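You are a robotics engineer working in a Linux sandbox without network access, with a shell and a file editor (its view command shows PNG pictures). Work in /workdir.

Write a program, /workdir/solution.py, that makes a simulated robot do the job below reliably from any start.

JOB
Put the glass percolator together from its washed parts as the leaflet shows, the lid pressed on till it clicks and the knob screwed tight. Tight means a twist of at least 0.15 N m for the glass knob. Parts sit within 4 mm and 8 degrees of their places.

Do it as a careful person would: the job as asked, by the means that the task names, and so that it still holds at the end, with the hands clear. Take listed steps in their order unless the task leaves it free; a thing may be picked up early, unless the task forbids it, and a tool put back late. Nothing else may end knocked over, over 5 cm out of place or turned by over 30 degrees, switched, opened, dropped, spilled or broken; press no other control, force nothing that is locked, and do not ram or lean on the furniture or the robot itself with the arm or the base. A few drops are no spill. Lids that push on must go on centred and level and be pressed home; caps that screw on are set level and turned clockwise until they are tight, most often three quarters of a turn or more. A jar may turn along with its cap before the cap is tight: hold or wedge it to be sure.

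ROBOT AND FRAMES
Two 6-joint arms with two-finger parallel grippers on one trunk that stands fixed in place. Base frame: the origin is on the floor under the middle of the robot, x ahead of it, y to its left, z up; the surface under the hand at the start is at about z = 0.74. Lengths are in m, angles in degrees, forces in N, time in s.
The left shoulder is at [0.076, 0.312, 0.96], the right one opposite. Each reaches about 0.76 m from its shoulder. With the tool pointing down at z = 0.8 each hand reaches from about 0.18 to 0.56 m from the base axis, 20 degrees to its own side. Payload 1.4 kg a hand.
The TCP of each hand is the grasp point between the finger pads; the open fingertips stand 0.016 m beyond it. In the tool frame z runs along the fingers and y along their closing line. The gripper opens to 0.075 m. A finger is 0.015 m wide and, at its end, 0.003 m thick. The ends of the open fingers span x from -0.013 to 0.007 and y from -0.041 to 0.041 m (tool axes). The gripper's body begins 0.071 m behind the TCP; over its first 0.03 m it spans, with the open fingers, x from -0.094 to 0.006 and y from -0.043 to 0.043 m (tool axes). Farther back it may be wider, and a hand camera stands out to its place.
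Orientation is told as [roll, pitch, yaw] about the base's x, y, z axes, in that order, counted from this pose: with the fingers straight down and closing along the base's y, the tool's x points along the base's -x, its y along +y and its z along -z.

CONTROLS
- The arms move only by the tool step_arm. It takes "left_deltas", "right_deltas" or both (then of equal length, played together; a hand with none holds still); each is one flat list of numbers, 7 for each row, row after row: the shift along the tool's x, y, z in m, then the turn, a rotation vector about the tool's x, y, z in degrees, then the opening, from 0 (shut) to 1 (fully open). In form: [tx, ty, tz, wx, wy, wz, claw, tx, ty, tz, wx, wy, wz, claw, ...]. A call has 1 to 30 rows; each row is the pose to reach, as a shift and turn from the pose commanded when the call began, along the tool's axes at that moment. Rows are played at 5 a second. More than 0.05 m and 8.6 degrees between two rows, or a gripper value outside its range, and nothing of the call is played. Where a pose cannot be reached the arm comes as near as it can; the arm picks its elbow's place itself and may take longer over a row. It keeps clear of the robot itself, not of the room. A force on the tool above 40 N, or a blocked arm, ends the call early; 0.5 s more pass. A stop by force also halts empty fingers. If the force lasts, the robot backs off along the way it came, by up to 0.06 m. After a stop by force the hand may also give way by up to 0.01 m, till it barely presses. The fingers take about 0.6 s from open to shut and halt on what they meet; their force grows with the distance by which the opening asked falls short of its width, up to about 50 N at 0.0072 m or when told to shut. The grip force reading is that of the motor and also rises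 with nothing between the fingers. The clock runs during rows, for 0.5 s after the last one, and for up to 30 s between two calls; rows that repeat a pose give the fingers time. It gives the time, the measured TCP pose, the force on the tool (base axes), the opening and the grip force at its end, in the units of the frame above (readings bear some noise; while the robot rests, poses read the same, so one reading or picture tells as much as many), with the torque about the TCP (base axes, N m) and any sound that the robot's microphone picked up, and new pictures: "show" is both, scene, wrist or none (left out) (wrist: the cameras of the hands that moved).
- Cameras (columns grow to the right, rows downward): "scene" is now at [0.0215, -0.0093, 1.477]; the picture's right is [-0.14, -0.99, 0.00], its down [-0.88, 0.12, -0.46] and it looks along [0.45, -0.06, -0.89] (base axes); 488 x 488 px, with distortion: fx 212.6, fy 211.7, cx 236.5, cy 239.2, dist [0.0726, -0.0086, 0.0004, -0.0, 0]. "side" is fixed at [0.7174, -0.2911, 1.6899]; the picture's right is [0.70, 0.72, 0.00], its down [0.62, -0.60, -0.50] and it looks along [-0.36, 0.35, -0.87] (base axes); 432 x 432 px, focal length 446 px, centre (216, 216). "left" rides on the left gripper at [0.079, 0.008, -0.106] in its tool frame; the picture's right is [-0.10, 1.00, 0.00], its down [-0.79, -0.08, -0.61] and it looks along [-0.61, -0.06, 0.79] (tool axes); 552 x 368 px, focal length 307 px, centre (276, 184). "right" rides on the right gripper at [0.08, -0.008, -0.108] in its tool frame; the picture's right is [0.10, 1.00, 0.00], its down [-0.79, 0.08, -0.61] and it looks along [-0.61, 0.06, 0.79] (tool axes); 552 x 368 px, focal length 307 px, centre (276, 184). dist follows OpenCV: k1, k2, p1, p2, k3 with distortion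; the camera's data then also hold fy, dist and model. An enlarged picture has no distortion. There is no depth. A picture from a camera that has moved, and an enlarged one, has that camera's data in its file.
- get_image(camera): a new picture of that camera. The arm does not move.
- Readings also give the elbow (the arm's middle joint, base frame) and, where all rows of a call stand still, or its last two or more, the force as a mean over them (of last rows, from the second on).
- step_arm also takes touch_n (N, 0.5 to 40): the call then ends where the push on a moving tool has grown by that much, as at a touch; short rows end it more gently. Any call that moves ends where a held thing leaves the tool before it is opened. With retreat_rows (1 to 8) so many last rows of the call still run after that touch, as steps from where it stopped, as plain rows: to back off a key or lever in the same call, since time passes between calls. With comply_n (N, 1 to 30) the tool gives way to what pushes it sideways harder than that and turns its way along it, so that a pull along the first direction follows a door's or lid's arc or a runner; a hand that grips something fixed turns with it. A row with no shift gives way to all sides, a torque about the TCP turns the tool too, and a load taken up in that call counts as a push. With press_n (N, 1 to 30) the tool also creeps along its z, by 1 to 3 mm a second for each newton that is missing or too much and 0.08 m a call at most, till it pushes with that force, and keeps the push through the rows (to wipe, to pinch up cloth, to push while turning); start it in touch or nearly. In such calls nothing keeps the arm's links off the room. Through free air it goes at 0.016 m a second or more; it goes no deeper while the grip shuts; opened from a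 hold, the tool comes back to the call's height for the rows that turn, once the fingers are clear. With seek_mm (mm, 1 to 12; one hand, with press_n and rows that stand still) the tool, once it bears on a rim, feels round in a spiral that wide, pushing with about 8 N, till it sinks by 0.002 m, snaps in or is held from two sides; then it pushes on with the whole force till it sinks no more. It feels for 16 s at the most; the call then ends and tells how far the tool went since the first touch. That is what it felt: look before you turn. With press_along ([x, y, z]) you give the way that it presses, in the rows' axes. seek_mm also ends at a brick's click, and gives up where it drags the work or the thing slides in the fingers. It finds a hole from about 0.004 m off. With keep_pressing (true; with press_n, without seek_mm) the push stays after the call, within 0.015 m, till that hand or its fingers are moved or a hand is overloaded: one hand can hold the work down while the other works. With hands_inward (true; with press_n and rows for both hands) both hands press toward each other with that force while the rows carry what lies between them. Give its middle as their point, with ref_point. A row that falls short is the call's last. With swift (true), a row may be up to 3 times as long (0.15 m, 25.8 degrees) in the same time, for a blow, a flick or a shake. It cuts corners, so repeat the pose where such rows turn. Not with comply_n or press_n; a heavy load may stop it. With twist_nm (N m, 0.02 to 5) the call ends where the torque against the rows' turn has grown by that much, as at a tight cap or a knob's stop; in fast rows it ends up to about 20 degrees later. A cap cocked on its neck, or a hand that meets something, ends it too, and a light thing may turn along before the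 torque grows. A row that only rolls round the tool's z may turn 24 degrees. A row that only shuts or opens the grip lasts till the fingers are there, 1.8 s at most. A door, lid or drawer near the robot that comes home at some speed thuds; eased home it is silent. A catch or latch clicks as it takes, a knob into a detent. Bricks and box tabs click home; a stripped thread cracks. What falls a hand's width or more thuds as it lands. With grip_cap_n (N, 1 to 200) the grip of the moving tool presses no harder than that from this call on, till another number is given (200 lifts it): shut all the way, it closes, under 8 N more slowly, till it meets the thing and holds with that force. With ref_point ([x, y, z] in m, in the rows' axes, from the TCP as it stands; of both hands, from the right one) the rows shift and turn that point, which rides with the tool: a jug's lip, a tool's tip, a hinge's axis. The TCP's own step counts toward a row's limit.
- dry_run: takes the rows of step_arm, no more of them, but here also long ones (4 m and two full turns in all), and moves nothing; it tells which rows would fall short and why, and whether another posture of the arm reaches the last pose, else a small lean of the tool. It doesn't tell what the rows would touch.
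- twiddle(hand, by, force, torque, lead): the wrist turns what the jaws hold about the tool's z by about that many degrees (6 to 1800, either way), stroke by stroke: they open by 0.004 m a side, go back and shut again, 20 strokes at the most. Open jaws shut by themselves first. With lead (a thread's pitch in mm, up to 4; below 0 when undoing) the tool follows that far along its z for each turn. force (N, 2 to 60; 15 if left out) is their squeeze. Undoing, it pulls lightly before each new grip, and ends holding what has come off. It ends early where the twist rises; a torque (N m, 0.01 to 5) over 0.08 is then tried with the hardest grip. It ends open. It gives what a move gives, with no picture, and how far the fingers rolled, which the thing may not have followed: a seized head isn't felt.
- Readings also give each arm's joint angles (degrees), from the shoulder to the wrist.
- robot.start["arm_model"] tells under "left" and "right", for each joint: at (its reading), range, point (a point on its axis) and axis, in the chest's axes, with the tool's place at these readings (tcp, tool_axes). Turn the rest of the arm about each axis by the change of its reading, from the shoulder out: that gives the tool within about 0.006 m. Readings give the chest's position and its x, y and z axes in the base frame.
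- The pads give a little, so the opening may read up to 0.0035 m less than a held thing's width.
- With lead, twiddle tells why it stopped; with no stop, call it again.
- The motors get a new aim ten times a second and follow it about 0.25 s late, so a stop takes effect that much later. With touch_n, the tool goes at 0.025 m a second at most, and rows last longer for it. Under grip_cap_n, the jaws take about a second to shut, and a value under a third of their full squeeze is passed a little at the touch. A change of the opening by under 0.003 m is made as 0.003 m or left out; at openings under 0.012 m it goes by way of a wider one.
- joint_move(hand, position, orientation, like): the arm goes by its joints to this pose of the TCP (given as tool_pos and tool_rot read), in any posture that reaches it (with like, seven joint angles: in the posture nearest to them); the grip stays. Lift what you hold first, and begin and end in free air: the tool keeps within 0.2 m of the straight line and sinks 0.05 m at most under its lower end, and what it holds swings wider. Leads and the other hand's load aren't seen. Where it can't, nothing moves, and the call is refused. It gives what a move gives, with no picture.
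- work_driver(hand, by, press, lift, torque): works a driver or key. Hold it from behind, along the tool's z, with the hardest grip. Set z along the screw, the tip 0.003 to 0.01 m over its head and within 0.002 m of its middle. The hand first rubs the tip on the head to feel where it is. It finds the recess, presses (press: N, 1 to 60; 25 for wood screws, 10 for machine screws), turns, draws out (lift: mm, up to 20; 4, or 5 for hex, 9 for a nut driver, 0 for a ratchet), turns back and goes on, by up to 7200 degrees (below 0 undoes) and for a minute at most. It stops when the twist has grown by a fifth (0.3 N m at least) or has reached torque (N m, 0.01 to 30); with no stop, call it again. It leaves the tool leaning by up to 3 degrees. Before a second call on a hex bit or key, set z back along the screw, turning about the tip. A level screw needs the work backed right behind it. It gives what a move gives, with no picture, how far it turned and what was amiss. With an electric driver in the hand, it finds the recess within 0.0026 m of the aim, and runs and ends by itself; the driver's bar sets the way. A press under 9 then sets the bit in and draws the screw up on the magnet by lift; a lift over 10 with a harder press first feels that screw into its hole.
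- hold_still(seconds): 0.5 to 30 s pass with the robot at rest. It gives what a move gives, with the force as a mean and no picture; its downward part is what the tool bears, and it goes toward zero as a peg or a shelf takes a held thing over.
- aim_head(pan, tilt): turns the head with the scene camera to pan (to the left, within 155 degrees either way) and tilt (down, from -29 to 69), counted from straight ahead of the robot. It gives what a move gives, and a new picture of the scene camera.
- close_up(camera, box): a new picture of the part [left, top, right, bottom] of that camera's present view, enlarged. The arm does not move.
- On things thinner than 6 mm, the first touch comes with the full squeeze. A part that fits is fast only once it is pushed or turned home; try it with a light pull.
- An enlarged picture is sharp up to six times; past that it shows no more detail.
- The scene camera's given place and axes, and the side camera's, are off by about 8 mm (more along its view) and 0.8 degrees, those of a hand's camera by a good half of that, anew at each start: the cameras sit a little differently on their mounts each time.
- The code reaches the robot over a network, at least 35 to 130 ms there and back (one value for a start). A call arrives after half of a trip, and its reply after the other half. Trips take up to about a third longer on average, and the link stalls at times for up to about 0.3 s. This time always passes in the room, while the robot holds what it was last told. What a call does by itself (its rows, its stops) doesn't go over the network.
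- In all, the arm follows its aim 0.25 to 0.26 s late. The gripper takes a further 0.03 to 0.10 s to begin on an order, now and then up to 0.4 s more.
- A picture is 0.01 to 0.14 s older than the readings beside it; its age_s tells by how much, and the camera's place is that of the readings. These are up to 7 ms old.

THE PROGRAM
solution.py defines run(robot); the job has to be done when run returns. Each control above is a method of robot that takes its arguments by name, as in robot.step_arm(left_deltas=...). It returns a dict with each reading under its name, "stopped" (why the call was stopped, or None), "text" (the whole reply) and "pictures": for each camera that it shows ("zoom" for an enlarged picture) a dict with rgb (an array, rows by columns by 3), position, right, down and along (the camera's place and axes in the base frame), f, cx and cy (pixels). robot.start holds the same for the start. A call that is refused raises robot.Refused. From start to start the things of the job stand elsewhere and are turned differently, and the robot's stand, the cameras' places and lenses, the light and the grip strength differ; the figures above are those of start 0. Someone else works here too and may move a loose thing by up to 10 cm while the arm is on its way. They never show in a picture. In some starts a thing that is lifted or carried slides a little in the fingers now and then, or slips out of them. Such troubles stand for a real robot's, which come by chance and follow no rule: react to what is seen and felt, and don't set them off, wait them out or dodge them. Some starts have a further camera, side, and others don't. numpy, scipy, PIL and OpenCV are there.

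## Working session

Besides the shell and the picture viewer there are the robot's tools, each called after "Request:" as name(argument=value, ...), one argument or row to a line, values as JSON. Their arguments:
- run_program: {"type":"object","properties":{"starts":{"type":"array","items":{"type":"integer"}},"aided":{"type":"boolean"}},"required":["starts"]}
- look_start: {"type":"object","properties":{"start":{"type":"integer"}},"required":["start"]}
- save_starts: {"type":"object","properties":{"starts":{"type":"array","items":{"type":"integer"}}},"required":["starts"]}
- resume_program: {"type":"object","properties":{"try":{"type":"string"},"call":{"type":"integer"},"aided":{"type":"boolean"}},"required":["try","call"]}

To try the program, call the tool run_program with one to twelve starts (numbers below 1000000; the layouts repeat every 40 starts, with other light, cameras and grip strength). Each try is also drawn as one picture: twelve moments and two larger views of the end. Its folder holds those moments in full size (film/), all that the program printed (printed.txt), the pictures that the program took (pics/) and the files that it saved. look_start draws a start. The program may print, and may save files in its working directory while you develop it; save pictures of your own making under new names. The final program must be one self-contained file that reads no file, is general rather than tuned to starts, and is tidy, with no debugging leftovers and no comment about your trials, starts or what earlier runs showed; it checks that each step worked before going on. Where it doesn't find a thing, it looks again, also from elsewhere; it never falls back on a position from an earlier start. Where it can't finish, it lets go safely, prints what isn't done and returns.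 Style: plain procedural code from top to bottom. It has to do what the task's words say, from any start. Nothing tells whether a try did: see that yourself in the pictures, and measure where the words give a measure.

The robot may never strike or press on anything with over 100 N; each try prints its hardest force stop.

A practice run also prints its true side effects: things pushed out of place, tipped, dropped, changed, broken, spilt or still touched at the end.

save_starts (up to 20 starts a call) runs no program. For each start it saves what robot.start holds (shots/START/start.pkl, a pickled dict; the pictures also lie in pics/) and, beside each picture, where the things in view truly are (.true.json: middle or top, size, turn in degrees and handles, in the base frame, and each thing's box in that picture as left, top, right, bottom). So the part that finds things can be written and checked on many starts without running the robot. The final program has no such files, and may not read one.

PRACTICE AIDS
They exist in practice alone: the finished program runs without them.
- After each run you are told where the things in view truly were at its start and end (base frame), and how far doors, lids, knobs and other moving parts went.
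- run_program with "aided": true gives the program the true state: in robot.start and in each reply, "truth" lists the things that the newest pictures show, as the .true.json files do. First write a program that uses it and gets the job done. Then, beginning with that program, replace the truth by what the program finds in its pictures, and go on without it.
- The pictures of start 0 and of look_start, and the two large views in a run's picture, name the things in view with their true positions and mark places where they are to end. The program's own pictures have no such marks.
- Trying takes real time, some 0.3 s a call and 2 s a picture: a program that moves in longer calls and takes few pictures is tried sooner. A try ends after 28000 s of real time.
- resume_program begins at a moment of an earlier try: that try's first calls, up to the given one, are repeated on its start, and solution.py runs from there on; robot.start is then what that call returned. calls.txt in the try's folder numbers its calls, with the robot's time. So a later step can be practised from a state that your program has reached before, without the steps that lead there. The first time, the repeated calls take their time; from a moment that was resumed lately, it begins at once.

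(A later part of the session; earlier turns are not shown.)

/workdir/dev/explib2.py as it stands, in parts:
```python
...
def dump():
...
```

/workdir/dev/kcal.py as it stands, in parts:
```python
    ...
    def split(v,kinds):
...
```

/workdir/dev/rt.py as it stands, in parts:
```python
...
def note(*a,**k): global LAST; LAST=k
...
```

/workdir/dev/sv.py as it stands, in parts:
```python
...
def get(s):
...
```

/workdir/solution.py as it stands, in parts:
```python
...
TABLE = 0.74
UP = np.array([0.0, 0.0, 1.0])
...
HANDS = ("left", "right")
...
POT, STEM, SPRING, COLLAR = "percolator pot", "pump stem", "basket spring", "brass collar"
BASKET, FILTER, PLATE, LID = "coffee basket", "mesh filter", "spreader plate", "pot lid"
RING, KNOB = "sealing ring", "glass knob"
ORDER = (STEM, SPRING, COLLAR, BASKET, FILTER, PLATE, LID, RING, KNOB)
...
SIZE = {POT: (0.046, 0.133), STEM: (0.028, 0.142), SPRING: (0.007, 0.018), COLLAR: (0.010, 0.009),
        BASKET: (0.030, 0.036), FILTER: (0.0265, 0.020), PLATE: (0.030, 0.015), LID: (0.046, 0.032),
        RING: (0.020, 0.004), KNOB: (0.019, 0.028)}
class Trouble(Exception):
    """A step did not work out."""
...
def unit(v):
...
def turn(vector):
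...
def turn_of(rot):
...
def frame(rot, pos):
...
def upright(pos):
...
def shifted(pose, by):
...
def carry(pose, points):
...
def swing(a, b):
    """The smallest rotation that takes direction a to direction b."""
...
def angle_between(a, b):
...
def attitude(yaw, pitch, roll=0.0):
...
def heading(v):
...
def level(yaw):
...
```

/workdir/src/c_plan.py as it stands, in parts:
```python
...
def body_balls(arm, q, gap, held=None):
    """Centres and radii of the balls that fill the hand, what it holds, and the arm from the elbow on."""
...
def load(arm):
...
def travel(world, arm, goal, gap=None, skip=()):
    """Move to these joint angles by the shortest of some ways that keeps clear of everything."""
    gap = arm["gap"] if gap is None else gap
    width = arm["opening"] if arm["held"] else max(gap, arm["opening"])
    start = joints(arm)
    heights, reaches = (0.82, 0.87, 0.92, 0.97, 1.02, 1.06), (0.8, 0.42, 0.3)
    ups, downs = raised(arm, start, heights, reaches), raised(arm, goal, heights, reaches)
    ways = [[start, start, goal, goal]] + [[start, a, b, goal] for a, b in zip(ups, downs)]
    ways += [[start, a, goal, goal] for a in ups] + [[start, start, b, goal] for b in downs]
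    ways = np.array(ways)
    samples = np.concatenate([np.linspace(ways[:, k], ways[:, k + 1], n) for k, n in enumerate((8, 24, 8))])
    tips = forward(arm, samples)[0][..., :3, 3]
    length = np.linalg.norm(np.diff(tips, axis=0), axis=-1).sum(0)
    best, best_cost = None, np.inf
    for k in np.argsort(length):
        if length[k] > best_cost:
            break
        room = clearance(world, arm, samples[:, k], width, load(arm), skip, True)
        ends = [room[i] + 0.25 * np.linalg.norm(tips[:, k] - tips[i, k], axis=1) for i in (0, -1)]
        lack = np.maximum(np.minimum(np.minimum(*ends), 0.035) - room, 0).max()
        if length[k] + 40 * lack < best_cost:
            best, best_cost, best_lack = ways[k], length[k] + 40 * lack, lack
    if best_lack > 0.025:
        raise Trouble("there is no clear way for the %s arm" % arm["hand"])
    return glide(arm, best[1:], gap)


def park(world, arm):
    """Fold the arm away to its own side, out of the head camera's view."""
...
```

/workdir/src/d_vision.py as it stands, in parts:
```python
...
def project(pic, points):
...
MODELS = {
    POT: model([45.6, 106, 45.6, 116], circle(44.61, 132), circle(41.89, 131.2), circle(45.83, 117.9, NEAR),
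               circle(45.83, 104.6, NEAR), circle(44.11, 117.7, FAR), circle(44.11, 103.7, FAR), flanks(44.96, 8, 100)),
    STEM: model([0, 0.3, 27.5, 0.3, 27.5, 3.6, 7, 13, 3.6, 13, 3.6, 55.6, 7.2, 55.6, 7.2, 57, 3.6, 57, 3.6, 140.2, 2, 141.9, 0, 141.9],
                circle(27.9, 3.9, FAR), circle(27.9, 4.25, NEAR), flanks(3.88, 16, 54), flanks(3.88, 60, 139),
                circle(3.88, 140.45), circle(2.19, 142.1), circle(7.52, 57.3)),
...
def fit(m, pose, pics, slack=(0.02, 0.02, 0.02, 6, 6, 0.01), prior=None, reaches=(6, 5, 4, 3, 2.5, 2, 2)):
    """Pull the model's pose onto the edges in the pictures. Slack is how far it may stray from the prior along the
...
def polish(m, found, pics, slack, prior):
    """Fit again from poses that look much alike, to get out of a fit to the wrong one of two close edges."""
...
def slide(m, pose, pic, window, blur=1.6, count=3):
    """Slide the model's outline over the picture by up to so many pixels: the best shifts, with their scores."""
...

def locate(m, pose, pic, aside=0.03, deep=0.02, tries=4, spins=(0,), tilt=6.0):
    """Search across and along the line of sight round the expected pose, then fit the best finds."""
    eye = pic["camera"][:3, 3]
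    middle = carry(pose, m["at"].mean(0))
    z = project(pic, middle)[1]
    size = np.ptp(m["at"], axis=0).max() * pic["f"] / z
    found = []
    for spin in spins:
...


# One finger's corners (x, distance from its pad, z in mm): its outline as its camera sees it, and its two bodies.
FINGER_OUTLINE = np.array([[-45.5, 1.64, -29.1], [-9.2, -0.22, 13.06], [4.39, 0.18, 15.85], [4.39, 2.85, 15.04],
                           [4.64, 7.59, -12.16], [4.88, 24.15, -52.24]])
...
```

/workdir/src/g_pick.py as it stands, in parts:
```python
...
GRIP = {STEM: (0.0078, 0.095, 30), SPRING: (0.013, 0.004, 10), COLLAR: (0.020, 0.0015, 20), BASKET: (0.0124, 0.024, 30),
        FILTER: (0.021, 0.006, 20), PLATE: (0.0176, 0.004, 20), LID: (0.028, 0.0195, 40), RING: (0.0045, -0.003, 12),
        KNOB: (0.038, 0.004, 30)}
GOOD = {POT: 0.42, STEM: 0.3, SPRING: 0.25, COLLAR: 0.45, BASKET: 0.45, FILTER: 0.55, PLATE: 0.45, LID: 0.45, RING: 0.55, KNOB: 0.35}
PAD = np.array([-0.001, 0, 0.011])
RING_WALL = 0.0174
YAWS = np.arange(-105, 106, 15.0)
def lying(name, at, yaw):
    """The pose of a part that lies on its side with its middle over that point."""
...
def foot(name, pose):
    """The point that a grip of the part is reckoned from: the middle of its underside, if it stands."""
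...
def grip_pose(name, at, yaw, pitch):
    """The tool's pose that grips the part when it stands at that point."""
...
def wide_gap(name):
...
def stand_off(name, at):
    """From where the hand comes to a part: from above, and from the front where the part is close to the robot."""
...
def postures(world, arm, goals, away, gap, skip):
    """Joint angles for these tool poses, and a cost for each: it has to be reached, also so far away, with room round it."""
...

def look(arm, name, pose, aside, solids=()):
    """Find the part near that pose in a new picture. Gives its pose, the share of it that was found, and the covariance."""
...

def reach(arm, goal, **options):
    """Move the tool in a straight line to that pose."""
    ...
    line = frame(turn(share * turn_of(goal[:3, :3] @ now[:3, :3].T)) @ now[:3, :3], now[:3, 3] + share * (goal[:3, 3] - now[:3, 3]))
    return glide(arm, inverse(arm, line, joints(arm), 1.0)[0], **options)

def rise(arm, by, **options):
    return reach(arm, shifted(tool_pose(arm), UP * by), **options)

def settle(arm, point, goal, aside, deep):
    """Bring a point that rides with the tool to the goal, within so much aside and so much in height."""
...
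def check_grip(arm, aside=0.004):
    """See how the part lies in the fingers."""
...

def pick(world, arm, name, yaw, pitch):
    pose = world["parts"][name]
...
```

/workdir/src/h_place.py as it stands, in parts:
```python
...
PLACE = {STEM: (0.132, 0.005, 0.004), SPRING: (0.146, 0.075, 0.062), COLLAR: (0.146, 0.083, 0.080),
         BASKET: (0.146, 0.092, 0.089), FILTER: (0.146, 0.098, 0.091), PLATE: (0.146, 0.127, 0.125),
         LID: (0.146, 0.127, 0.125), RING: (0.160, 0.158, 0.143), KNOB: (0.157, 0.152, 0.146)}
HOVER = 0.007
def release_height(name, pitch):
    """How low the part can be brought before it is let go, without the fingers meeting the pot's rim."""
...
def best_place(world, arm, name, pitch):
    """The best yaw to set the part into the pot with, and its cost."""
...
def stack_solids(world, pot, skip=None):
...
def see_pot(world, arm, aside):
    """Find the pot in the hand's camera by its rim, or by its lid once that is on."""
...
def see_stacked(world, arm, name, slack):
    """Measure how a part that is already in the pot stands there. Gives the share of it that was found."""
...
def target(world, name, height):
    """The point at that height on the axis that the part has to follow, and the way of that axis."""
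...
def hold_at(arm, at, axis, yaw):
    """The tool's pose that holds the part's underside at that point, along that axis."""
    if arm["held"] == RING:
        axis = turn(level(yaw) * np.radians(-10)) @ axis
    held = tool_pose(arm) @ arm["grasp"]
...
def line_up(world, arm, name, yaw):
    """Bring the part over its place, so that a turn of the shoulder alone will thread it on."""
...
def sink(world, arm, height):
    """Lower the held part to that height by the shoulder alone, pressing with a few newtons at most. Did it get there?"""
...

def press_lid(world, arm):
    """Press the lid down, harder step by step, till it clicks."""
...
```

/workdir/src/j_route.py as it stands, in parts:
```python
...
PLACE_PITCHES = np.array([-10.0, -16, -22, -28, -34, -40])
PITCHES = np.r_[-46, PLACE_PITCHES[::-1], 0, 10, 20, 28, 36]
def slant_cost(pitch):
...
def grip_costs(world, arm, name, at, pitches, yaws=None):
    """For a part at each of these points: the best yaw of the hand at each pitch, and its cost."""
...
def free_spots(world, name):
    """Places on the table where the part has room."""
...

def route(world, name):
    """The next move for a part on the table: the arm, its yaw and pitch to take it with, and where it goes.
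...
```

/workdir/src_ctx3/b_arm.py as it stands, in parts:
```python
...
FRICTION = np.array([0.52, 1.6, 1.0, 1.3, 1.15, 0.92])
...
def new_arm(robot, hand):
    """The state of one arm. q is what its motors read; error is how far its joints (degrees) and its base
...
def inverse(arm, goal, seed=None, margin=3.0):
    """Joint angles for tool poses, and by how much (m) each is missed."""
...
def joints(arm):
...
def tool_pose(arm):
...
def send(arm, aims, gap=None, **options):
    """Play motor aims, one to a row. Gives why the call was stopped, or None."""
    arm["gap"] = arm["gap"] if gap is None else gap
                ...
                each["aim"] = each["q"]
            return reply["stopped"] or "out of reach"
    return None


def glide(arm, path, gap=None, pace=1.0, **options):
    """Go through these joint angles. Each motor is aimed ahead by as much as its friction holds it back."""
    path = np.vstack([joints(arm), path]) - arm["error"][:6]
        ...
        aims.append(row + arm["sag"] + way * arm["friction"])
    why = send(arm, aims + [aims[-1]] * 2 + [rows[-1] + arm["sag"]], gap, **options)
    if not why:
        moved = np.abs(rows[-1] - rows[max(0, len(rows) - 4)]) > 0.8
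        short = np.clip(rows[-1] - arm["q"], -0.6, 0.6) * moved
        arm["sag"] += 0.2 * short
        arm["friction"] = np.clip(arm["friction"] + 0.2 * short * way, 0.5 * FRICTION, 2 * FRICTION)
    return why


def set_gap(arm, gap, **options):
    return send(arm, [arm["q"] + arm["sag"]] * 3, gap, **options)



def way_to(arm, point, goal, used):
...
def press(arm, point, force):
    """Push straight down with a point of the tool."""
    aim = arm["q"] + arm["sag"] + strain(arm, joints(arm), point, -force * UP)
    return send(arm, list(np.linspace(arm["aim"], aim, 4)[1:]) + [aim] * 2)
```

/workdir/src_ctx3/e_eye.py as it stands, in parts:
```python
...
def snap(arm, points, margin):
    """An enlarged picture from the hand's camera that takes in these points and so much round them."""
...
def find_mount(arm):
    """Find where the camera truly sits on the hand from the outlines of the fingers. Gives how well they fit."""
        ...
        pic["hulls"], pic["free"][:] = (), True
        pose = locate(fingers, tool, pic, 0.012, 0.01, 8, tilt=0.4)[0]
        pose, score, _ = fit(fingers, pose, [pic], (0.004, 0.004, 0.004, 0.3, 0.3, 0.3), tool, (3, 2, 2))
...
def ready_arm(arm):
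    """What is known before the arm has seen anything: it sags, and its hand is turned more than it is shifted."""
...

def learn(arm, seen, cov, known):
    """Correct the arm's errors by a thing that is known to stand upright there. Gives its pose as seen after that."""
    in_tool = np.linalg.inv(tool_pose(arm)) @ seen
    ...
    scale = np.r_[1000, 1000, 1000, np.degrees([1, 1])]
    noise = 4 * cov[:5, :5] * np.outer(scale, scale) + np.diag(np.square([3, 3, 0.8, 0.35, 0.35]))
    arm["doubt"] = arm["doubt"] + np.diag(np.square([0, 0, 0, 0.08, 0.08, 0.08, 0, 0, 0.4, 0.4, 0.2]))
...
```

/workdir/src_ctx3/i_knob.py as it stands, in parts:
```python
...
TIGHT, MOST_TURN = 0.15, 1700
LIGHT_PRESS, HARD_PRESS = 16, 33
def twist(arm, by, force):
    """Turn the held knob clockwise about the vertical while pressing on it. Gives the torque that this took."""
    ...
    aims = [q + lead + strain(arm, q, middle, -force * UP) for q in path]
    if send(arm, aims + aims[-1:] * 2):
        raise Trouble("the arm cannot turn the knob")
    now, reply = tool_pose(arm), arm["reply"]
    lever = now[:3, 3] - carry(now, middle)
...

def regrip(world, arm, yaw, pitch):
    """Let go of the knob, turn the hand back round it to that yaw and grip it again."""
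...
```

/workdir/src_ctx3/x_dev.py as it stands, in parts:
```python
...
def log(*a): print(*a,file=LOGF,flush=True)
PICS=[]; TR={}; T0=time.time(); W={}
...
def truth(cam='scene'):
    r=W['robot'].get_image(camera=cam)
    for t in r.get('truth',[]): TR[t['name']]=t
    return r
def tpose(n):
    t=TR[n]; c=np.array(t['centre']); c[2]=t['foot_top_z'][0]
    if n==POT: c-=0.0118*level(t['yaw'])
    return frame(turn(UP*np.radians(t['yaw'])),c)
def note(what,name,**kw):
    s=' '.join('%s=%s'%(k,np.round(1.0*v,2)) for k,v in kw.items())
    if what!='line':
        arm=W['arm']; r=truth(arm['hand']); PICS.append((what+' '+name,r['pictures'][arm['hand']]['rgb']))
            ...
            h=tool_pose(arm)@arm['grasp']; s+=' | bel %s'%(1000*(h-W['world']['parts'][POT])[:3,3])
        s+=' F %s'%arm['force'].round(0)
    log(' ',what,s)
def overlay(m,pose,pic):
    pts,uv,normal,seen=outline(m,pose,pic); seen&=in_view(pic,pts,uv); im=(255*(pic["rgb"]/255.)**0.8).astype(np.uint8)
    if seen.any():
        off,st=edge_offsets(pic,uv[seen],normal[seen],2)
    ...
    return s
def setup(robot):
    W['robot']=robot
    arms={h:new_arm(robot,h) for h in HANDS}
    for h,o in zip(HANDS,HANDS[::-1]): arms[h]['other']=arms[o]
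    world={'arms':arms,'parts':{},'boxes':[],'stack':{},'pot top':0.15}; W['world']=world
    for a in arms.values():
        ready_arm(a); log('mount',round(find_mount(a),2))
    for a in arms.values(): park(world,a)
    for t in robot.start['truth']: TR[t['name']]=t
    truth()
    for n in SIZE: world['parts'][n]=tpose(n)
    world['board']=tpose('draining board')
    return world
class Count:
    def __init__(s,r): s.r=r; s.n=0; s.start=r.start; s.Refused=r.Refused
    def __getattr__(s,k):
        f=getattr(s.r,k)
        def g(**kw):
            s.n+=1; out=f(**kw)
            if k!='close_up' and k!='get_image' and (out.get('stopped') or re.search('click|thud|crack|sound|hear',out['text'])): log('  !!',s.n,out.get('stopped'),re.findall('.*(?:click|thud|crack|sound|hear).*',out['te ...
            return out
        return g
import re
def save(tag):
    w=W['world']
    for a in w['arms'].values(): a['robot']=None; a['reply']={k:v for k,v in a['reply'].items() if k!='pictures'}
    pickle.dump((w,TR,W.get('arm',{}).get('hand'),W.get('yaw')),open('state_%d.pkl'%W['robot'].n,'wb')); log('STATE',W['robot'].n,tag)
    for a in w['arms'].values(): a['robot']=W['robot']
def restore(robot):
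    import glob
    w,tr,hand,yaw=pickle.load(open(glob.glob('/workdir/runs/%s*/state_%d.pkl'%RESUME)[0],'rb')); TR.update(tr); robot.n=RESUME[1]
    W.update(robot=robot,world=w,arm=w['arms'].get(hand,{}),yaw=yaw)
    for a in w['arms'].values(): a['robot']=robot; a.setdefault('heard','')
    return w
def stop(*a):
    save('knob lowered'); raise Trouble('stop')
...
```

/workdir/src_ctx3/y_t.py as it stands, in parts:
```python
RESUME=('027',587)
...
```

```bash
cd /workdir; python3 - <<'E'
p='/workdir/src/b_arm.py'; s=open(p).read()
s=s.replace('''    """Play motor aims, one to a row. Gives why the call was stopped, or None."""''','''    """Play motor aims, one to a row."""''')
s=s.replace('''            return reply["stopped"] or "out of reach"
    return None
''','''            raise Trouble("the %s arm stopped: %s" % (arm["hand"], reply["stopped"] or "out of reach"))
''')
s=s.replace('''    why = send(arm, aims + [aims[-1]] * 2 + [rows[-1] + arm["sag"]], gap, **options)
    if not why:
        moved = np.abs(rows[-1] - rows[max(0, len(rows) - 4)]) > 0.8
        short = np.clip(rows[-1] - arm["q"], -0.6, 0.6) * moved
        arm["sag"] += 0.2 * short
        arm["friction"] = np.clip(arm["friction"] + 0.2 * short * way, 0.5 * FRICTION, 2 * FRICTION)
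    return why
''','''    send(arm, aims + [aims[-1]] * 2 + [rows[-1] + arm["sag"]], gap)
    moved = np.abs(rows[-1] - rows[max(0, len(rows) - 4)]) > 0.8
    short = np.clip(rows[-1] - arm["q"], -0.6, 0.6) * moved * free
    arm["sag"] += 0.2 * short
    arm["friction"] = np.clip(arm["friction"] + 0.2 * short * way, 0.5 * FRICTION, 2 * FRICTION)
''')
s=s.replace('''def glide(arm, path, gap=None, pace=1.0, **options):
    """Go through these joint angles. Each motor is aimed ahead by as much as its friction holds it back."""''','''def glide(arm, path, gap=None, pace=1.0, free=True):
    """Go through these joint angles. Each motor is aimed ahead by as much as its friction holds it back,
    which is learnt from the moves that end in free air."""''')
s=s.replace('''    return send(arm, [arm["q"] + arm["sag"]] * 3, gap, **options)


''','''    send(arm, [arm["q"] + arm["sag"]] * 3, gap, **options)

''')
s=s.replace('    return send(arm, list(np.linspace','    send(arm, list(np.linspace')
open(p,'w').write(s)

p='/workdir/src/c_plan.py'; s=open(p).read()
s=s.replace('    return glide(arm, best[1:], gap)','    glide(arm, best[1:], gap)')
open(p,'w').write(s)

p='/workdir/src/d_vision.py'; s=open(p).read()
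a=s.index('def locate'); b=s.index("# One finger's corners")
s=s[:a]+'''def locate(m, poses, pic, aside=0.03, deep=0.02, tries=4, tilt=6.0, spin=0.01):
    """Search across and along the line of sight round each of the expected poses, then fit the best finds."""
    eye, found = pic["camera"][:3, 3], []
    for pose in poses:
        middle = carry(pose, m["at"].mean(0))
        z = project(pic, middle)[1]
        size = np.ptp(m["at"], axis=0).max() * pic["f"] / z
        for dz in np.linspace(-deep, deep, 1 + 2 * int(deep / z * size / 7 + 0.6)) if deep / z * size > 2.8 else [0]:
            guess = shifted(pose, (middle - eye) * dz / z)
            for score, shift in slide(m, guess, pic, int(np.clip(aside * pic["f"] / z, 2, 250))):
                found.append((score, shifted(guess, pic["camera"][:3, :2] @ shift * (z + dz) / pic["f"])))
    found.sort(key=lambda x: -x[0])
    slack = (0.01, 0.01, 0.01, tilt, tilt, spin)
    fits = [(fit(m, guess, [pic], slack), guess) for _, guess in found[:tries]]
    best, guess = max(fits, key=lambda x: x[0][1], default=((poses[0], 0.0, None), None))
    if best[1] < 0.15:
        return best
    return polish(m, best, [pic], slack, frame(swing(best[0][:3, 2], guess[:3, 2]) @ best[0][:3, :3], best[0][:3, 3]))


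'''+s[b:]
open(p,'w').write(s)
p='/workdir/src/e_eye.py'; s=open(p).read()
s=s.replace("locate(fingers, tool, pic,","locate(fingers, [tool], pic,")
open(p,'w').write(s)

p='/workdir/src/g_pick.py'; s=open(p).read()
a=s.index('def look('); b=s.index('def reach(')
s=s[:a]+'''def spun(pose, step):
    return [pose @ frame(turn(UP * np.radians(angle)), np.zeros(3)) for angle in range(0, 360, step)]


def look(arm, name, pose, aside, solids=()):
    """Find the part near that pose in a new picture. Gives its pose, the share of it that was found, and the covariance."""
    m = MODELS[name]
    pic = snap(arm, carry(pose, m["at"][m["at"][:, 2] > 0.1] if name == POT else m["at"]), aside + 0.003)
    pic["solids"] = solids
    if name == SPRING:
        return locate(m, spun(pose, 30), pic, aside, aside, spin=20)
    return locate(m, [pose], pic, aside, aside)


def look_lying(arm, at):
    """Find the spring where it may lie on its side, at any angle."""
    pic = snap(arm, at[None] + UP * 0.007, 0.03)
    poses = [pose for yaw in range(0, 180, 10) for pose in spun(lying(SPRING, at, yaw), 90)]
    return locate(MODELS[SPRING], poses, pic, 0.02, 0, 10, spin=30)


'''+s[b:]
s=s.replace('    return glide(arm, inverse(arm, line','    glide(arm, inverse(arm, line').replace('    return reach(arm, shifted(tool_pose(arm), UP * by)','    reach(arm, shifted(tool_pose(arm), UP * by)')
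a=s.index('def pick(')
s=s[:a]+'''def sight(world, arm, name):
    """Find the part from where the hand is about to take it, and note where it stands or lies."""
    pose, rough = world["parts"][name], name in world["rough"]
    seen, score, cov = look(arm, name, pose, 0.03 if rough else 0.02)
    if name == SPRING and rough and score < 0.45:
        seen, score, cov = max((seen, score, cov), look_lying(arm, foot(name, pose)), key=lambda x: x[1])
    if score < GOOD[name]:
        world["no spring"] += [pose[:3, 3]] * (name == SPRING)
        raise Trouble("the %s is not where it was" % name)
    if seen[2, 2] > 0.9:
        seen = learn(arm, seen, cov, pose[:3, 3], 12 if rough else 3)
    world["parts"][name] = seen
    world["rough"].discard(name)
    return seen


def pick(world, arm, name, yaw, pitch):
    """Take the part and lift it. Gives False, with nothing touched, if it turns out to lie otherwise than was thought."""
    before = world["parts"][name]
    at = foot(name, before)
    travel(world, arm, inverse(arm, shifted(grip_pose(name, at, yaw, pitch), stand_off(name, at)))[0], wide_gap(name) + 0.015)
    seen = sight(world, arm, name)
    if angle_between(seen[:3, 2], before[:3, 2]) > 30:
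        return False
    if seen[2, 2] < 0.9:
        yaw += (heading(seen[:3, 2]) - yaw + 90) % 180 - 90
    for height in (0.012, 0):
        goal = shifted(grip_pose(name, foot(name, seen), yaw, pitch), UP * height)
        reach(arm, goal, gap=wide_gap(name), pace=0.5, free=height > 0)
        if height == 0:
            settle(arm, PAD, carry(goal, PAD), 0.001, 0.0015)
        again, score, _ = look(arm, name, seen, 0.005)
        if score > GOOD[name] * 0.8:
            seen = again
    goal = grip_pose(name, foot(name, seen), yaw, pitch)
    settle(arm, PAD, carry(goal, PAD), 0.0015, 0.002)
    set_gap(arm, 0, grip_cap_n=GRIP[name][2])
    send(arm, [arm["aim"]] * 3)
    grasp = np.linalg.inv(tool_pose(arm)) @ seen
    centring = RING_WALL * (name == RING) - carry(grasp, UP * (GRIP[name][1] + 0.006))[1]
    arm["held"], arm["grasp"] = name, shifted(grasp, [0, centring, 0])
    del world["parts"][name]
    rise(arm, 0.015, pace=0.5)
    reach(arm, shifted(goal, stand_off(name, at)))
    check_grip(arm)
    return True


def let_go(arm, gap):
    set_gap(arm, gap)
    arm["held"] = None


def put_down(world, arm, at, yaw, pitch):
    """Set the held part on the table at that point."""
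    name, rot = arm["held"], attitude(yaw, pitch)
    radius, height = SIZE[name]
    axis = rot @ arm["grasp"][:3, 2]
    standing = abs(axis[2]) > 0.8
    askew = turn_of(swing(axis, UP * np.sign(axis[2]) if standing else unit(axis * [1, 1, 0])))
    rot = turn(askew * min(1, np.radians(5) / np.linalg.norm(askew))) @ rot
    axis, middle = rot @ arm["grasp"][:3, 2], rot @ carry(arm["grasp"], UP * height / 2)
    lowest = min(middle[2] - abs(axis[2]) * height / 2 - np.hypot(*axis[:2]) * radius, (FINGER_OUTLINE @ rot[2]).min() / 1000)
    goal = frame(rot, at - np.r_[middle[:2], lowest])
    travel(world, arm, inverse(arm, shifted(goal, UP * 0.03))[0])
    check_grip(arm)
    reach(arm, shifted(goal, UP * -0.003), pace=0.3, free=False)
    note("down", name)
    at = np.r_[carry(tool_pose(arm) @ arm["grasp"], UP * height / 2)[:2], TABLE]
    let_go(arm, wide_gap(name))
    world["parts"][name] = upright(at) if standing else lying(name, at, heading(axis))
    world["rough"].add(name)
    rise(arm, max(0.04, height - GRIP[name][1] + 0.02), pace=0.5)
    sight(world, arm, name)
'''
open(p,'w').write(s)
p='/workdir/src/e_eye.py'; s=open(p).read()
s=s.replace("def learn(arm, seen, cov, known):","def learn(arm, seen, cov, known, within=3):")
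s=s.replace('''stand upright there. Gives its pose''','''stand upright there, within so many mm.
    Gives its pose''')
s=s.replace("np.square([3, 3, 0.8, 0.35, 0.35])","np.square([within, within, 0.8, 0.35, 0.35])")
open(p,'w').write(s)

p='/workdir/src/h_place.py'; s=open(p).read()
s=s.replace("np.radians(-10))","np.radians(-4))")
a=s.index('def press_lid')
s=s[:a]+'''def press_lid(arm):
    """Press the lid down, harder step by step, till it clicks."""
    middle = carry(arm["grasp"], UP * 0.025)
    for force in (6, 10, 14, 17, 20, 23, 26, 30, 34):
        press(arm, middle, force)
        if "snap" in arm["heard"] or "click" in arm["heard"]:
            break
    press(arm, middle, 0)
    note("pressed", LID, force=force)
    if "snap" not in arm["heard"] and "click" not in arm["heard"]:
        raise Trouble("the lid does not click")


def seat_ring(world, arm, yaw, pitch):
    """Where the ring has caught on the lid's neck, push it down with a fingertip on each side of the neck."""
    pot = world["parts"][POT]
    for _ in range(3):
        guesses = [pot @ frame(turn(level(way) * np.radians(tilt)), UP * height)
                   for way in range(0, 360, 45) for tilt, height in ((10, 0.152), (17, 0.150))]
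        pic = snap(arm, pot[None, :3, 3] + UP * 0.15, 0.03)
        pic["solids"] = stack_solids(world, pot, RING)
        flat = fit(MODELS[RING], pot @ upright(UP * PLACE[RING][2]), [pic], (0.0015, 0.0015, 0.0008, 1.5, 1.5, 0.01))
        caught = max((fit(MODELS[RING], guess, [pic], (0.002, 0.002, 0.004, 6, 6, 0.01)) for guess in guesses), key=lambda x: x[1])
        height = (flat if flat[1] > caught[1] - 0.05 else caught)[0][2, 3] - pot[2, 3]
        note("ring", RING, flat=flat[1], caught=caught[1], height=height * 1000)
        if max(flat[1], caught[1]) < 0.3:
            del world["stack"][RING]
            raise Trouble("the ring is not on the lid")
        if height < PLACE[RING][2] + 0.002:
            return
        above = grip_pose(LID, pot[:3, 3] + UP * (0.165 - GRIP[LID][1]), yaw, pitch)
        above = shifted(above, (carry(above, PAD) - carry(above, FINGER_OUTLINE[2] * [1, 0, 1] / 1000)) * [1, 1, 0])
        reach(arm, above, gap=0.0315, pace=0.5)
        see_pot(world, arm, 0.004)
        settle(arm, PAD, carry(above, PAD) + (world["parts"][POT] - pot)[:3, 3], 0.0007, 0.003)
        rise(arm, -0.018, pace=0.3, free=False)
        set_gap(arm, 0.036)
        rise(arm, 0.035, pace=0.5)
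        see_pot(world, arm, 0.004)
        pot = world["parts"][POT]


def held_pitch(arm):
    """The hand's pitch when the part that it holds is upright."""
    return np.degrees(np.arctan2(arm["grasp"][0, 2], -arm["grasp"][2, 2]))


def place(world, arm, name):
    pitch = held_pitch(arm)
    yaw = best_place(world, arm, name, pitch)[0]
    entry, loose, seat = PLACE[name][0], release_height(name, pitch), PLACE[name][2]
    aside = level(yaw + 90) * (SIZE[name][0] + 0.015) * (1 if arm["hand"] == "left" else -1)
    travel(world, arm, inverse(arm, hold_at(arm, world["parts"][POT][:3, 3] + aside + UP * (entry + 0.02), UP, yaw))[0])
    check_grip(arm)
    see_pot(world, arm, 0.02)
    if name not in (STEM, LID, RING, KNOB):
        see_stacked(world, arm, STEM, (0.001, 0.001, 0.0004, 0.7, 0.7, 0.01))
    line_up(world, arm, name, yaw)
    arm["heard"] = ""
    entered = sink(world, arm, max(entry - 0.006, loose))
    note("entered", name, ok=entered)
    if not entered:
        raise Trouble("the %s does not go on" % name)
    if loose < entry - 0.006:
        reach(arm, hold_at(arm, *target(world, name, loose), yaw), pace=0.3, free=False)
    note("lowered", name)
    if name == LID:
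        press_lid(arm)
    let_go(arm, GRIP[name][0] + 0.008)
    world["stack"][name] = upright(UP * seat)
    rise(arm, max(0.03 + entry - loose - GRIP[name][1], 0.03), pace=0.5)
    note("released", name)
    see_pot(world, arm, 0.004)
    if name in (STEM, SPRING, COLLAR, BASKET, FILTER, PLATE):
        see_stacked(world, arm, STEM, (0.001, 0.001, 0.0004, 0.7, 0.7, 0.01))
    if name in (COLLAR, BASKET, FILTER, PLATE):
        see_stacked(world, arm, name, (0.001, 0.001, 0.01, 2, 2, 0.01))
    if name == RING:
        seat_ring(world, arm, yaw, pitch)
'''
s=s.replace("KNOB: (0.157, 0.152, 0.146)}","KNOB: (0.157, 0.152, 0.147)}")
open(p,'w').write(s)

p='/workdir/src/i_knob.py'; s=open(p).read()
s=s.replace('''    if send(arm, aims + aims[-1:] * 2):
        raise Trouble("the arm cannot turn the knob")
''','''    send(arm, aims + aims[-1:] * 2)
''')
a=s.index('def regrip')
s=s[:a]+'''def grip_knob(world, arm, yaw, pitch):
    """Turn the open hand round the knob to that yaw and grip it."""
    height = PLACE[KNOB][1] - 0.001
    now = heading(tool_pose(arm)[:3, 1]) - 90
    yaws = np.linspace(yaw + (now - yaw + 180) % 360 - 180, yaw, 8)
    glide(arm, inverse(arm, grip_pose(KNOB, world["parts"][POT][:3, 3] + UP * (height + 0.003), yaws, pitch), joints(arm), 1.0)[0], pace=0.8)
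    see_pot(world, arm, 0.006)
    at = world["parts"][POT][:3, 3] + UP * height
    settle(arm, PAD, carry(grip_pose(KNOB, at, yaw, pitch), PAD), 0.001, 0.0012)
    set_gap(arm, 0, grip_cap_n=200)
    send(arm, [arm["aim"]] * 2)
    if arm["opening"] < GRIP[KNOB][0] - 0.007:
        raise Trouble("the knob is not in the fingers")
    arm["grasp"] = np.linalg.inv(tool_pose(arm)) @ upright(at)


def best_stroke(world):
    """The arm and pitch that turn the knob best, and the yaws between which they can."""
    at, strokes = world["parts"][POT][:3, 3] + UP * PLACE[KNOB][1], []
    for arm in world["arms"].values():
        yaws = heading(at - arm["base"]) + YAWS
        for pitch in (-10, -16, -22, -28, -34):
            cost = postures(world, arm, grip_pose(KNOB, at, yaws, pitch), UP * 0.02, wide_gap(KNOB), (POT, KNOB))[1]
            strokes += [(cost[k:k + steps + 1].max() + 6 / steps - pitch / 20, arm, pitch, yaws[k + steps], yaws[k])
                        for steps in (8, 6, 4, 2) for k in range(len(yaws) - steps)]
    best = min(strokes, key=lambda x: x[0])
    if best[0] == np.inf:
        raise Trouble("the hand has no room to turn the knob")
    return best[1:]


def stroke(arm, by, idle, stiff):
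    """Turn the knob by up to so much, step by step, and note the torque of each step as idle or as stiff.
    While the knob is stiff it is pressed hard, so that lid and pot stay put. Gives True once it is tight."""
    force = 0
    while by > 0:
        want, step = (HARD_PRESS, 6.0) if stiff else (LIGHT_PRESS, 12.0)
        if force != want:
            force = want
            press(arm, PAD, force)
        torque = twist(arm, step, force)
        extra = torque - np.median(idle) if len(idle) > 4 else 0.0
        note("twist", KNOB, by=by, torque=torque, extra=extra, force=force)
        by -= step
        if extra > 0.08:
            stiff.append(extra)
        else:
            idle.append(torque)
            stiff.clear()
        if len(stiff) > 3 and np.mean(stiff[-3:]) > TIGHT + 0.05 or len(stiff) > 9 and np.mean(np.sort(stiff)[-4:]) > TIGHT:
            return True
    return False


def screw_knob(world):
    """Run the knob down stroke by stroke till it is tight."""
    arm, pitch, first, last = best_stroke(world)
    note("stroke", KNOB, left=arm["hand"] == "left", pitch=pitch, first=first, last=last)
    park(world, arm["other"])
    at = world["parts"][POT][:3, 3] + UP * PLACE[KNOB][1]
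    travel(world, arm, inverse(arm, grip_pose(KNOB, at + UP * 0.035, (first + last) / 2, pitch))[0], wide_gap(KNOB))
    see_pot(world, arm, 0.02)
    reach(arm, grip_pose(KNOB, world["parts"][POT][:3, 3] + UP * (PLACE[KNOB][1] + 0.004), (first + last) / 2, pitch), pace=0.5)
    idle, stiff, tight = world.setdefault("idle", {}).setdefault(arm["hand"], []), [], False
    for _ in range(int(MOST_TURN / (first - last))):
        grip_knob(world, arm, first, pitch)
        tight = stroke(arm, first - last, idle, stiff)
        press(arm, PAD, 0)
        set_gap(arm, wide_gap(KNOB))
        if tight or len(stiff) > 30:
            break
    rise(arm, 0.035, pace=0.5)
    if not tight:
        raise Trouble("the knob does not get tight")
    see_pot(world, arm, 0.006)
    see_stacked(world, arm, KNOB, (0.001, 0.001, 0.004, 3, 3, 0.01))
    note("tight", KNOB)
'''
open(p,'w').write(s)

p='/workdir/src/j_route.py'; s=open(p).read()
a=s.index('def route(')
s=s[:a]+'''def place_costs(world, name):
    costs = {hand: np.array([best_place(world, arm, name, pitch)[1] for pitch in PLACE_PITCHES]) + slant_cost(PLACE_PITCHES)
             for hand, arm in world["arms"].items()}
    if min(cost.min() for cost in costs.values()) == np.inf:
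        raise Trouble("no hand reaches the pot")
    return costs


def rate_spots(world, name, near):
    """The free places on the table, and for each the cost of taking the part there and on from there into the pot."""
    spots, places = free_spots(world, name), place_costs(world, name)
    onward = np.full(len(spots), np.inf)
    for hand, arm in world["arms"].items():
        best = np.argsort(places[hand] + 0.01 * slant_cost(PLACE_PITCHES))[:2] if places[hand].min() < np.inf else [2]
        cost = grip_costs(world, arm, name, spots, PLACE_PITCHES[best])[1]
        onward = np.minimum(onward, (cost + np.minimum(places[hand][best], 12)).min(1))
    if onward.min(initial=np.inf) == np.inf:
        raise Trouble("there is no room to set the %s down" % name)
    return spots[onward < np.inf], (onward + 1.5 * np.linalg.norm(spots - near, axis=1))[onward < np.inf]


def best_spot(world, arm, name, pitch, spots, onward):
    """The cost of setting the part down at the best of these places, and that place with the hand's yaw and pitch there."""
    yaws, cost = (x[:, 0] for x in grip_costs(world, arm, name, spots, np.array([pitch])))
    k = (cost + onward).argmin()
    return cost[k] + onward[k], (spots[k], yaws[k], pitch)


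def route(world, name):
    """The next move for a part on the table: the arm, its yaw and pitch to take it with, and where it goes.
    That is None for the pot; else it is a point on the table, with the hand's yaw and pitch there."""
    pose, places = world["parts"][name], place_costs(world, name)
    standing, at = pose[2, 2] > 0.9, foot(name, pose)
    along = None if standing else heading(pose[:3, 2]) + np.array([0, 180.0])
    takes = [(arm, *(x[0] for x in grip_costs(world, arm, name, at[None], PITCHES, along))) for arm in world["arms"].values()]
    moves = [(cost[PITCHES == pitch][0] + onward, arm, yaws[PITCHES == pitch][0], pitch, None)
             for arm, yaws, cost in takes if standing for pitch, onward in zip(PLACE_PITCHES, places[arm["hand"]])]
    if min([move[0] for move in moves], default=np.inf) > 3.5:
        spots, onward = rate_spots(world, name, at)
        for arm, yaws, cost in takes:
            pitches, extra = PITCHES, slant_cost(PITCHES) + 1
            if not standing and cost.min() < np.inf:
                k = (cost + extra).argmin()
                roomy = 20 + 20 * np.abs(np.hypot(*(spots - arm["base"])[:, :2].T) - 0.47)
                value, goal = best_spot(world, arm, name, PITCHES[k], spots, roomy)
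                moves.append((cost[k] + value, arm, yaws[k], PITCHES[k], goal))
                # Turned by a right angle, a lying part stands. It rights itself when it is let go a little askew.
                slants = PITCHES - np.copysign(90, PITCHES)
                pitches = np.clip(slants, PITCHES[0], PITCHES[-1])
                extra = np.where(np.abs(slants - pitches) < 15, np.abs(slants - pitches) / 5, np.inf)
            for k in np.argsort(cost + extra)[:2]:
                if cost[k] + extra[k] < np.inf:
                    value, goal = best_spot(world, arm, name, pitches[k], spots, onward)
                    moves.append((cost[k] + extra[k] + value, arm, yaws[k], PITCHES[k], goal))
    best = min(moves, key=lambda x: x[0], default=[np.inf])
    if best[0] == np.inf:
        raise Trouble("no hand can take the %s where it is" % name)
    note("route", name, cost=best[0], left=best[1]["hand"] == "left", yaw=best[2], pitch=best[3], goal=np.r_[best[4][0], best[4][1:]] if best[4] else 0)
    return best[1:]
'''
open(p,'w').write(s)
E
cat > src/k_main.py <<'E'


# ---------------------------------------------------------------- the job

MOST_TROUBLES = 5


def back_off(world):
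    """Bring both hands up clear of the work, and note it if a part has left the fingers."""
    for arm in world["arms"].values():
        arm["aim"] = arm["q"]
        if not arm["held"] and arm["gap"] < arm["opening"]:
            set_gap(arm, arm["opening"] + 0.01)
        centres, radii = body_balls(arm, joints(arm), arm["opening"], load(arm))
        by = TABLE + 0.175 - (centres[:, 2] - radii).min()
        if by > 0:
            reach(arm, shifted(tool_pose(arm), UP * by + stand_off(None, tool_pose(arm)[:3, 3]) * [1, 1, 0]), pace=0.5)
        if arm["held"]:
            try:
                check_grip(arm)
            except Trouble:
                if arm["opening"] < 0.001:
                    let_go(arm, 0.03)


def advance(world, name, anew):
    """Make the next move with this part: into the pot, or first to a better place on the table.
    With anew, a part that is still in the hand is set down to be gripped afresh."""
    if POT not in world["parts"]:
        search(world, POT)
    for arm in world["arms"].values():
        if arm["held"]:
            pitch = held_pitch(arm)
            if anew or not -45 < pitch < -5 or best_place(world, arm, name, pitch)[1] > 6:
                spots, onward = rate_spots(world, name, tool_pose(arm)[:3, 3])
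                return put_down(world, arm, *best_spot(world, arm, name, np.clip(pitch, PITCHES[0], PITCHES[-1]), spots, onward)[1])
            return place(world, arm, name)
    if name not in world["parts"]:
        search(world, name)
    arm, yaw, pitch, goal = route(world, name)
    park(world, arm["other"])
    if pick(world, arm, name, yaw, pitch):
        put_down(world, arm, *goal) if goal else place(world, arm, name)


def search(world, name):
    raise Trouble("the %s is nowhere to be seen" % name)


def finish_step(world, name):
    """Go on with one part till it is in its place. After any trouble, back off and look at everything again."""
    troubles = 0
    for _ in range(3 * MOST_TROUBLES):
        try:
            if troubles and world["stale"]:
                back_off(world)
                survey(world)
            world["stale"] = False
            if name not in world["stack"]:
                advance(world, name, troubles % 2 == 0)
            if name in world["stack"]:
                return screw_knob(world) if name == KNOB else None
        except Trouble as trouble:
            print("%s: %s" % (name, trouble))
            troubles, world["stale"] = troubles + 1, True
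            if troubles == MOST_TROUBLES:
                break
    raise Trouble("the %s could not be fitted" % name)
E
python3 - <<'E'
p='/workdir/src/x_dev.py'; s=open(p).read()
a=s.index('def setup'); b=s.index('class Count')
s=s[:a]+'''def setup(robot):
    W['robot']=robot
    arms={h:new_arm(robot,h) for h in HANDS}
    for h,o in zip(HANDS,HANDS[::-1]): arms[h]['other']=arms[o]
    world={'robot':robot,'arms':arms,'parts':{},'boxes':[],'board':None,'stack':{},'no spring':[]}; W['world']=world; W['arm']=arms['left']
    for t in robot.start.get('truth',[]): TR[t['name']]=t
    for a in arms.values():
        ready_arm(a); log('mount',round(find_mount(a),2))
    survey(world)
    return world
_tiles=head_tiles
def head_tiles(robot):
    t=_tiles(robot); truth(); W['ns']=W.get('ns',0)+1
    pickle.dump((t,dict(TR)),open('tiles.pkl' if W['ns']==1 and not RESUME else 'again%d.pkl'%W['ns'],'wb')); return t
_survey=survey
def survey(world):
    _survey(world); log('survey',{n.split()[1]:(1000*(p-tpose(n))[:3,3]).round().tolist() for n,p in world['parts'].items() if n in TR})
_travel=travel
def travel(world,arm,*a):
    if 'park' not in [f.name for f in __import__('traceback').extract_stack()]: W['arm']=arm
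    _travel(world,arm,*a)
_pick=pick
def pick(world,arm,name,*a):
    r=_pick(world,arm,name,*a)
    if r: note('picked',name,grasp=arm['grasp'][:3,3]*1000,open=arm['opening']*1000,pitch=held_pitch(arm),roll=np.degrees(arm['grasp'][1,2]))
    return r
_back=back_off
def back_off(world):
    note('trouble',W['name']); _back(world)
'''+s[b:]
s=s.replace("""        for t in r.get('truth',[]): TR[t['name']]=t
    return r""","XX")
s=s.replace("""    for t in r.get('truth',[]): TR[t['name']]=t
    return r""","""    for t in r.get('truth',[]):
        o=TR.get(t['name'])
        if o and t['name']!=W.get('name') and t['name'] not in W['world']['stack'] and np.linalg.norm(np.subtract(o['centre'],t['centre']))>0.004: log('  MOVED',W['robot'].n,t['name'],o['centre'],t['centre'],o['yaw'],t['yaw'],t['tilt'])
        TR[t['name']]=t
    return r""")
s=s.replace("if what!='line':","if what not in('line','route','stroke') and (what!='twist' or kw['extra']>0.06 or kw['by']<13):")
s=s.replace("        s+=' F %s'%arm['force'].round(0)\n    log(' ',what,s)","        s+=' F %s'%arm['force'].round(0)\n        if name==KNOB and KNOB in TR: s+=' yaws %s'%[TR[n]['yaw'] for n in (KNOB,LID,POT)]\n        if what=='twist': PICS.pop()\n    elif what=='twist': return\n    log(' ',W['robot'].n,what,name.split()[1],s)")
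s=s.replace("""    w=W['world']
    for a in""","""    w=W['world']; w['robot']=None
    for a in""").replace("""    for a in w['arms'].values(): a['robot']=W['robot']
""","""    for a in w['arms'].values(): a['robot']=W['robot']
    w['robot']=W['robot']
""").replace("    W.update(robot=robot,","    w['robot']=robot; W.update(robot=robot,")
a=s.index('def stop(')
s=s[:a]+'''_print=print
def print(*a,**k):
    _print(*a,**k)
    if not k: log('PRINT',W['robot'].n,*a)
def job(world):
    for name in ORDER[:UPTO]:
        if name in world['stack'] and name!=KNOB: continue
        W['name']=name; save(name); finish_step(world,name)
    for a in world['arms'].values(): park(world,a)
    truth(); print('DONE %.0fs'%(time.time()-T0),[(n.split()[1],round(1000*(TR[n]['foot_top_z'][0]-TABLE)),TR[n]['tilt']) for n in ORDER if n in TR])
def run(robot):
    robot=Count(robot)
    world=restore(robot) if RESUME else setup(robot)
    try: job(world)
    except Trouble as e: print('TROUBLE',e)
    finally:
        for a in world['arms'].values(): log(a['hand'],'err',a['error'],'kick',a['kick'].ravel())
        pickle.dump([(t,cv2.imencode('.jpg',i)[1]) for t,i in PICS],open('pics.pkl','wb'))
UPTO=9; VERB=True; RESUME=None
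'''
open(p,'w').write(s)
E
echo "" > src/y_t.py; dev/b.sh x_dev.py y_t.py; python3 -m pyflakes solution.py 2>/dev/null | head; python3 dev/rt.py 22 26; python3 -c "
exec(open('/workdir/solution.py').read().split('import pickle, time')[0])
a={'grasp':np.linalg.inv(frame(attitude(30,-22),np.zeros(3)))}; print(held_pitch(a))"
```

```text
22 16s ste:r-22(0) spr:l-46(7)>l-28(1) col:l-22(0) bas:r-22(0) fil:r-22(0) pla:l-22(0) lid:r10(4)>r-22(0) rin:r-40(6) kno:r-22(0)
26 10s ste:r-34(1) spr:l-46(6)>r-28(0) col:l-22(1)>r-22(0) bas:r-22(0) fil:r-22(1) pla:l-22(1)>r-22(0) lid:r-22(0) rin:r-22(0) kno:r-22(0)
-22.000000000000004
```

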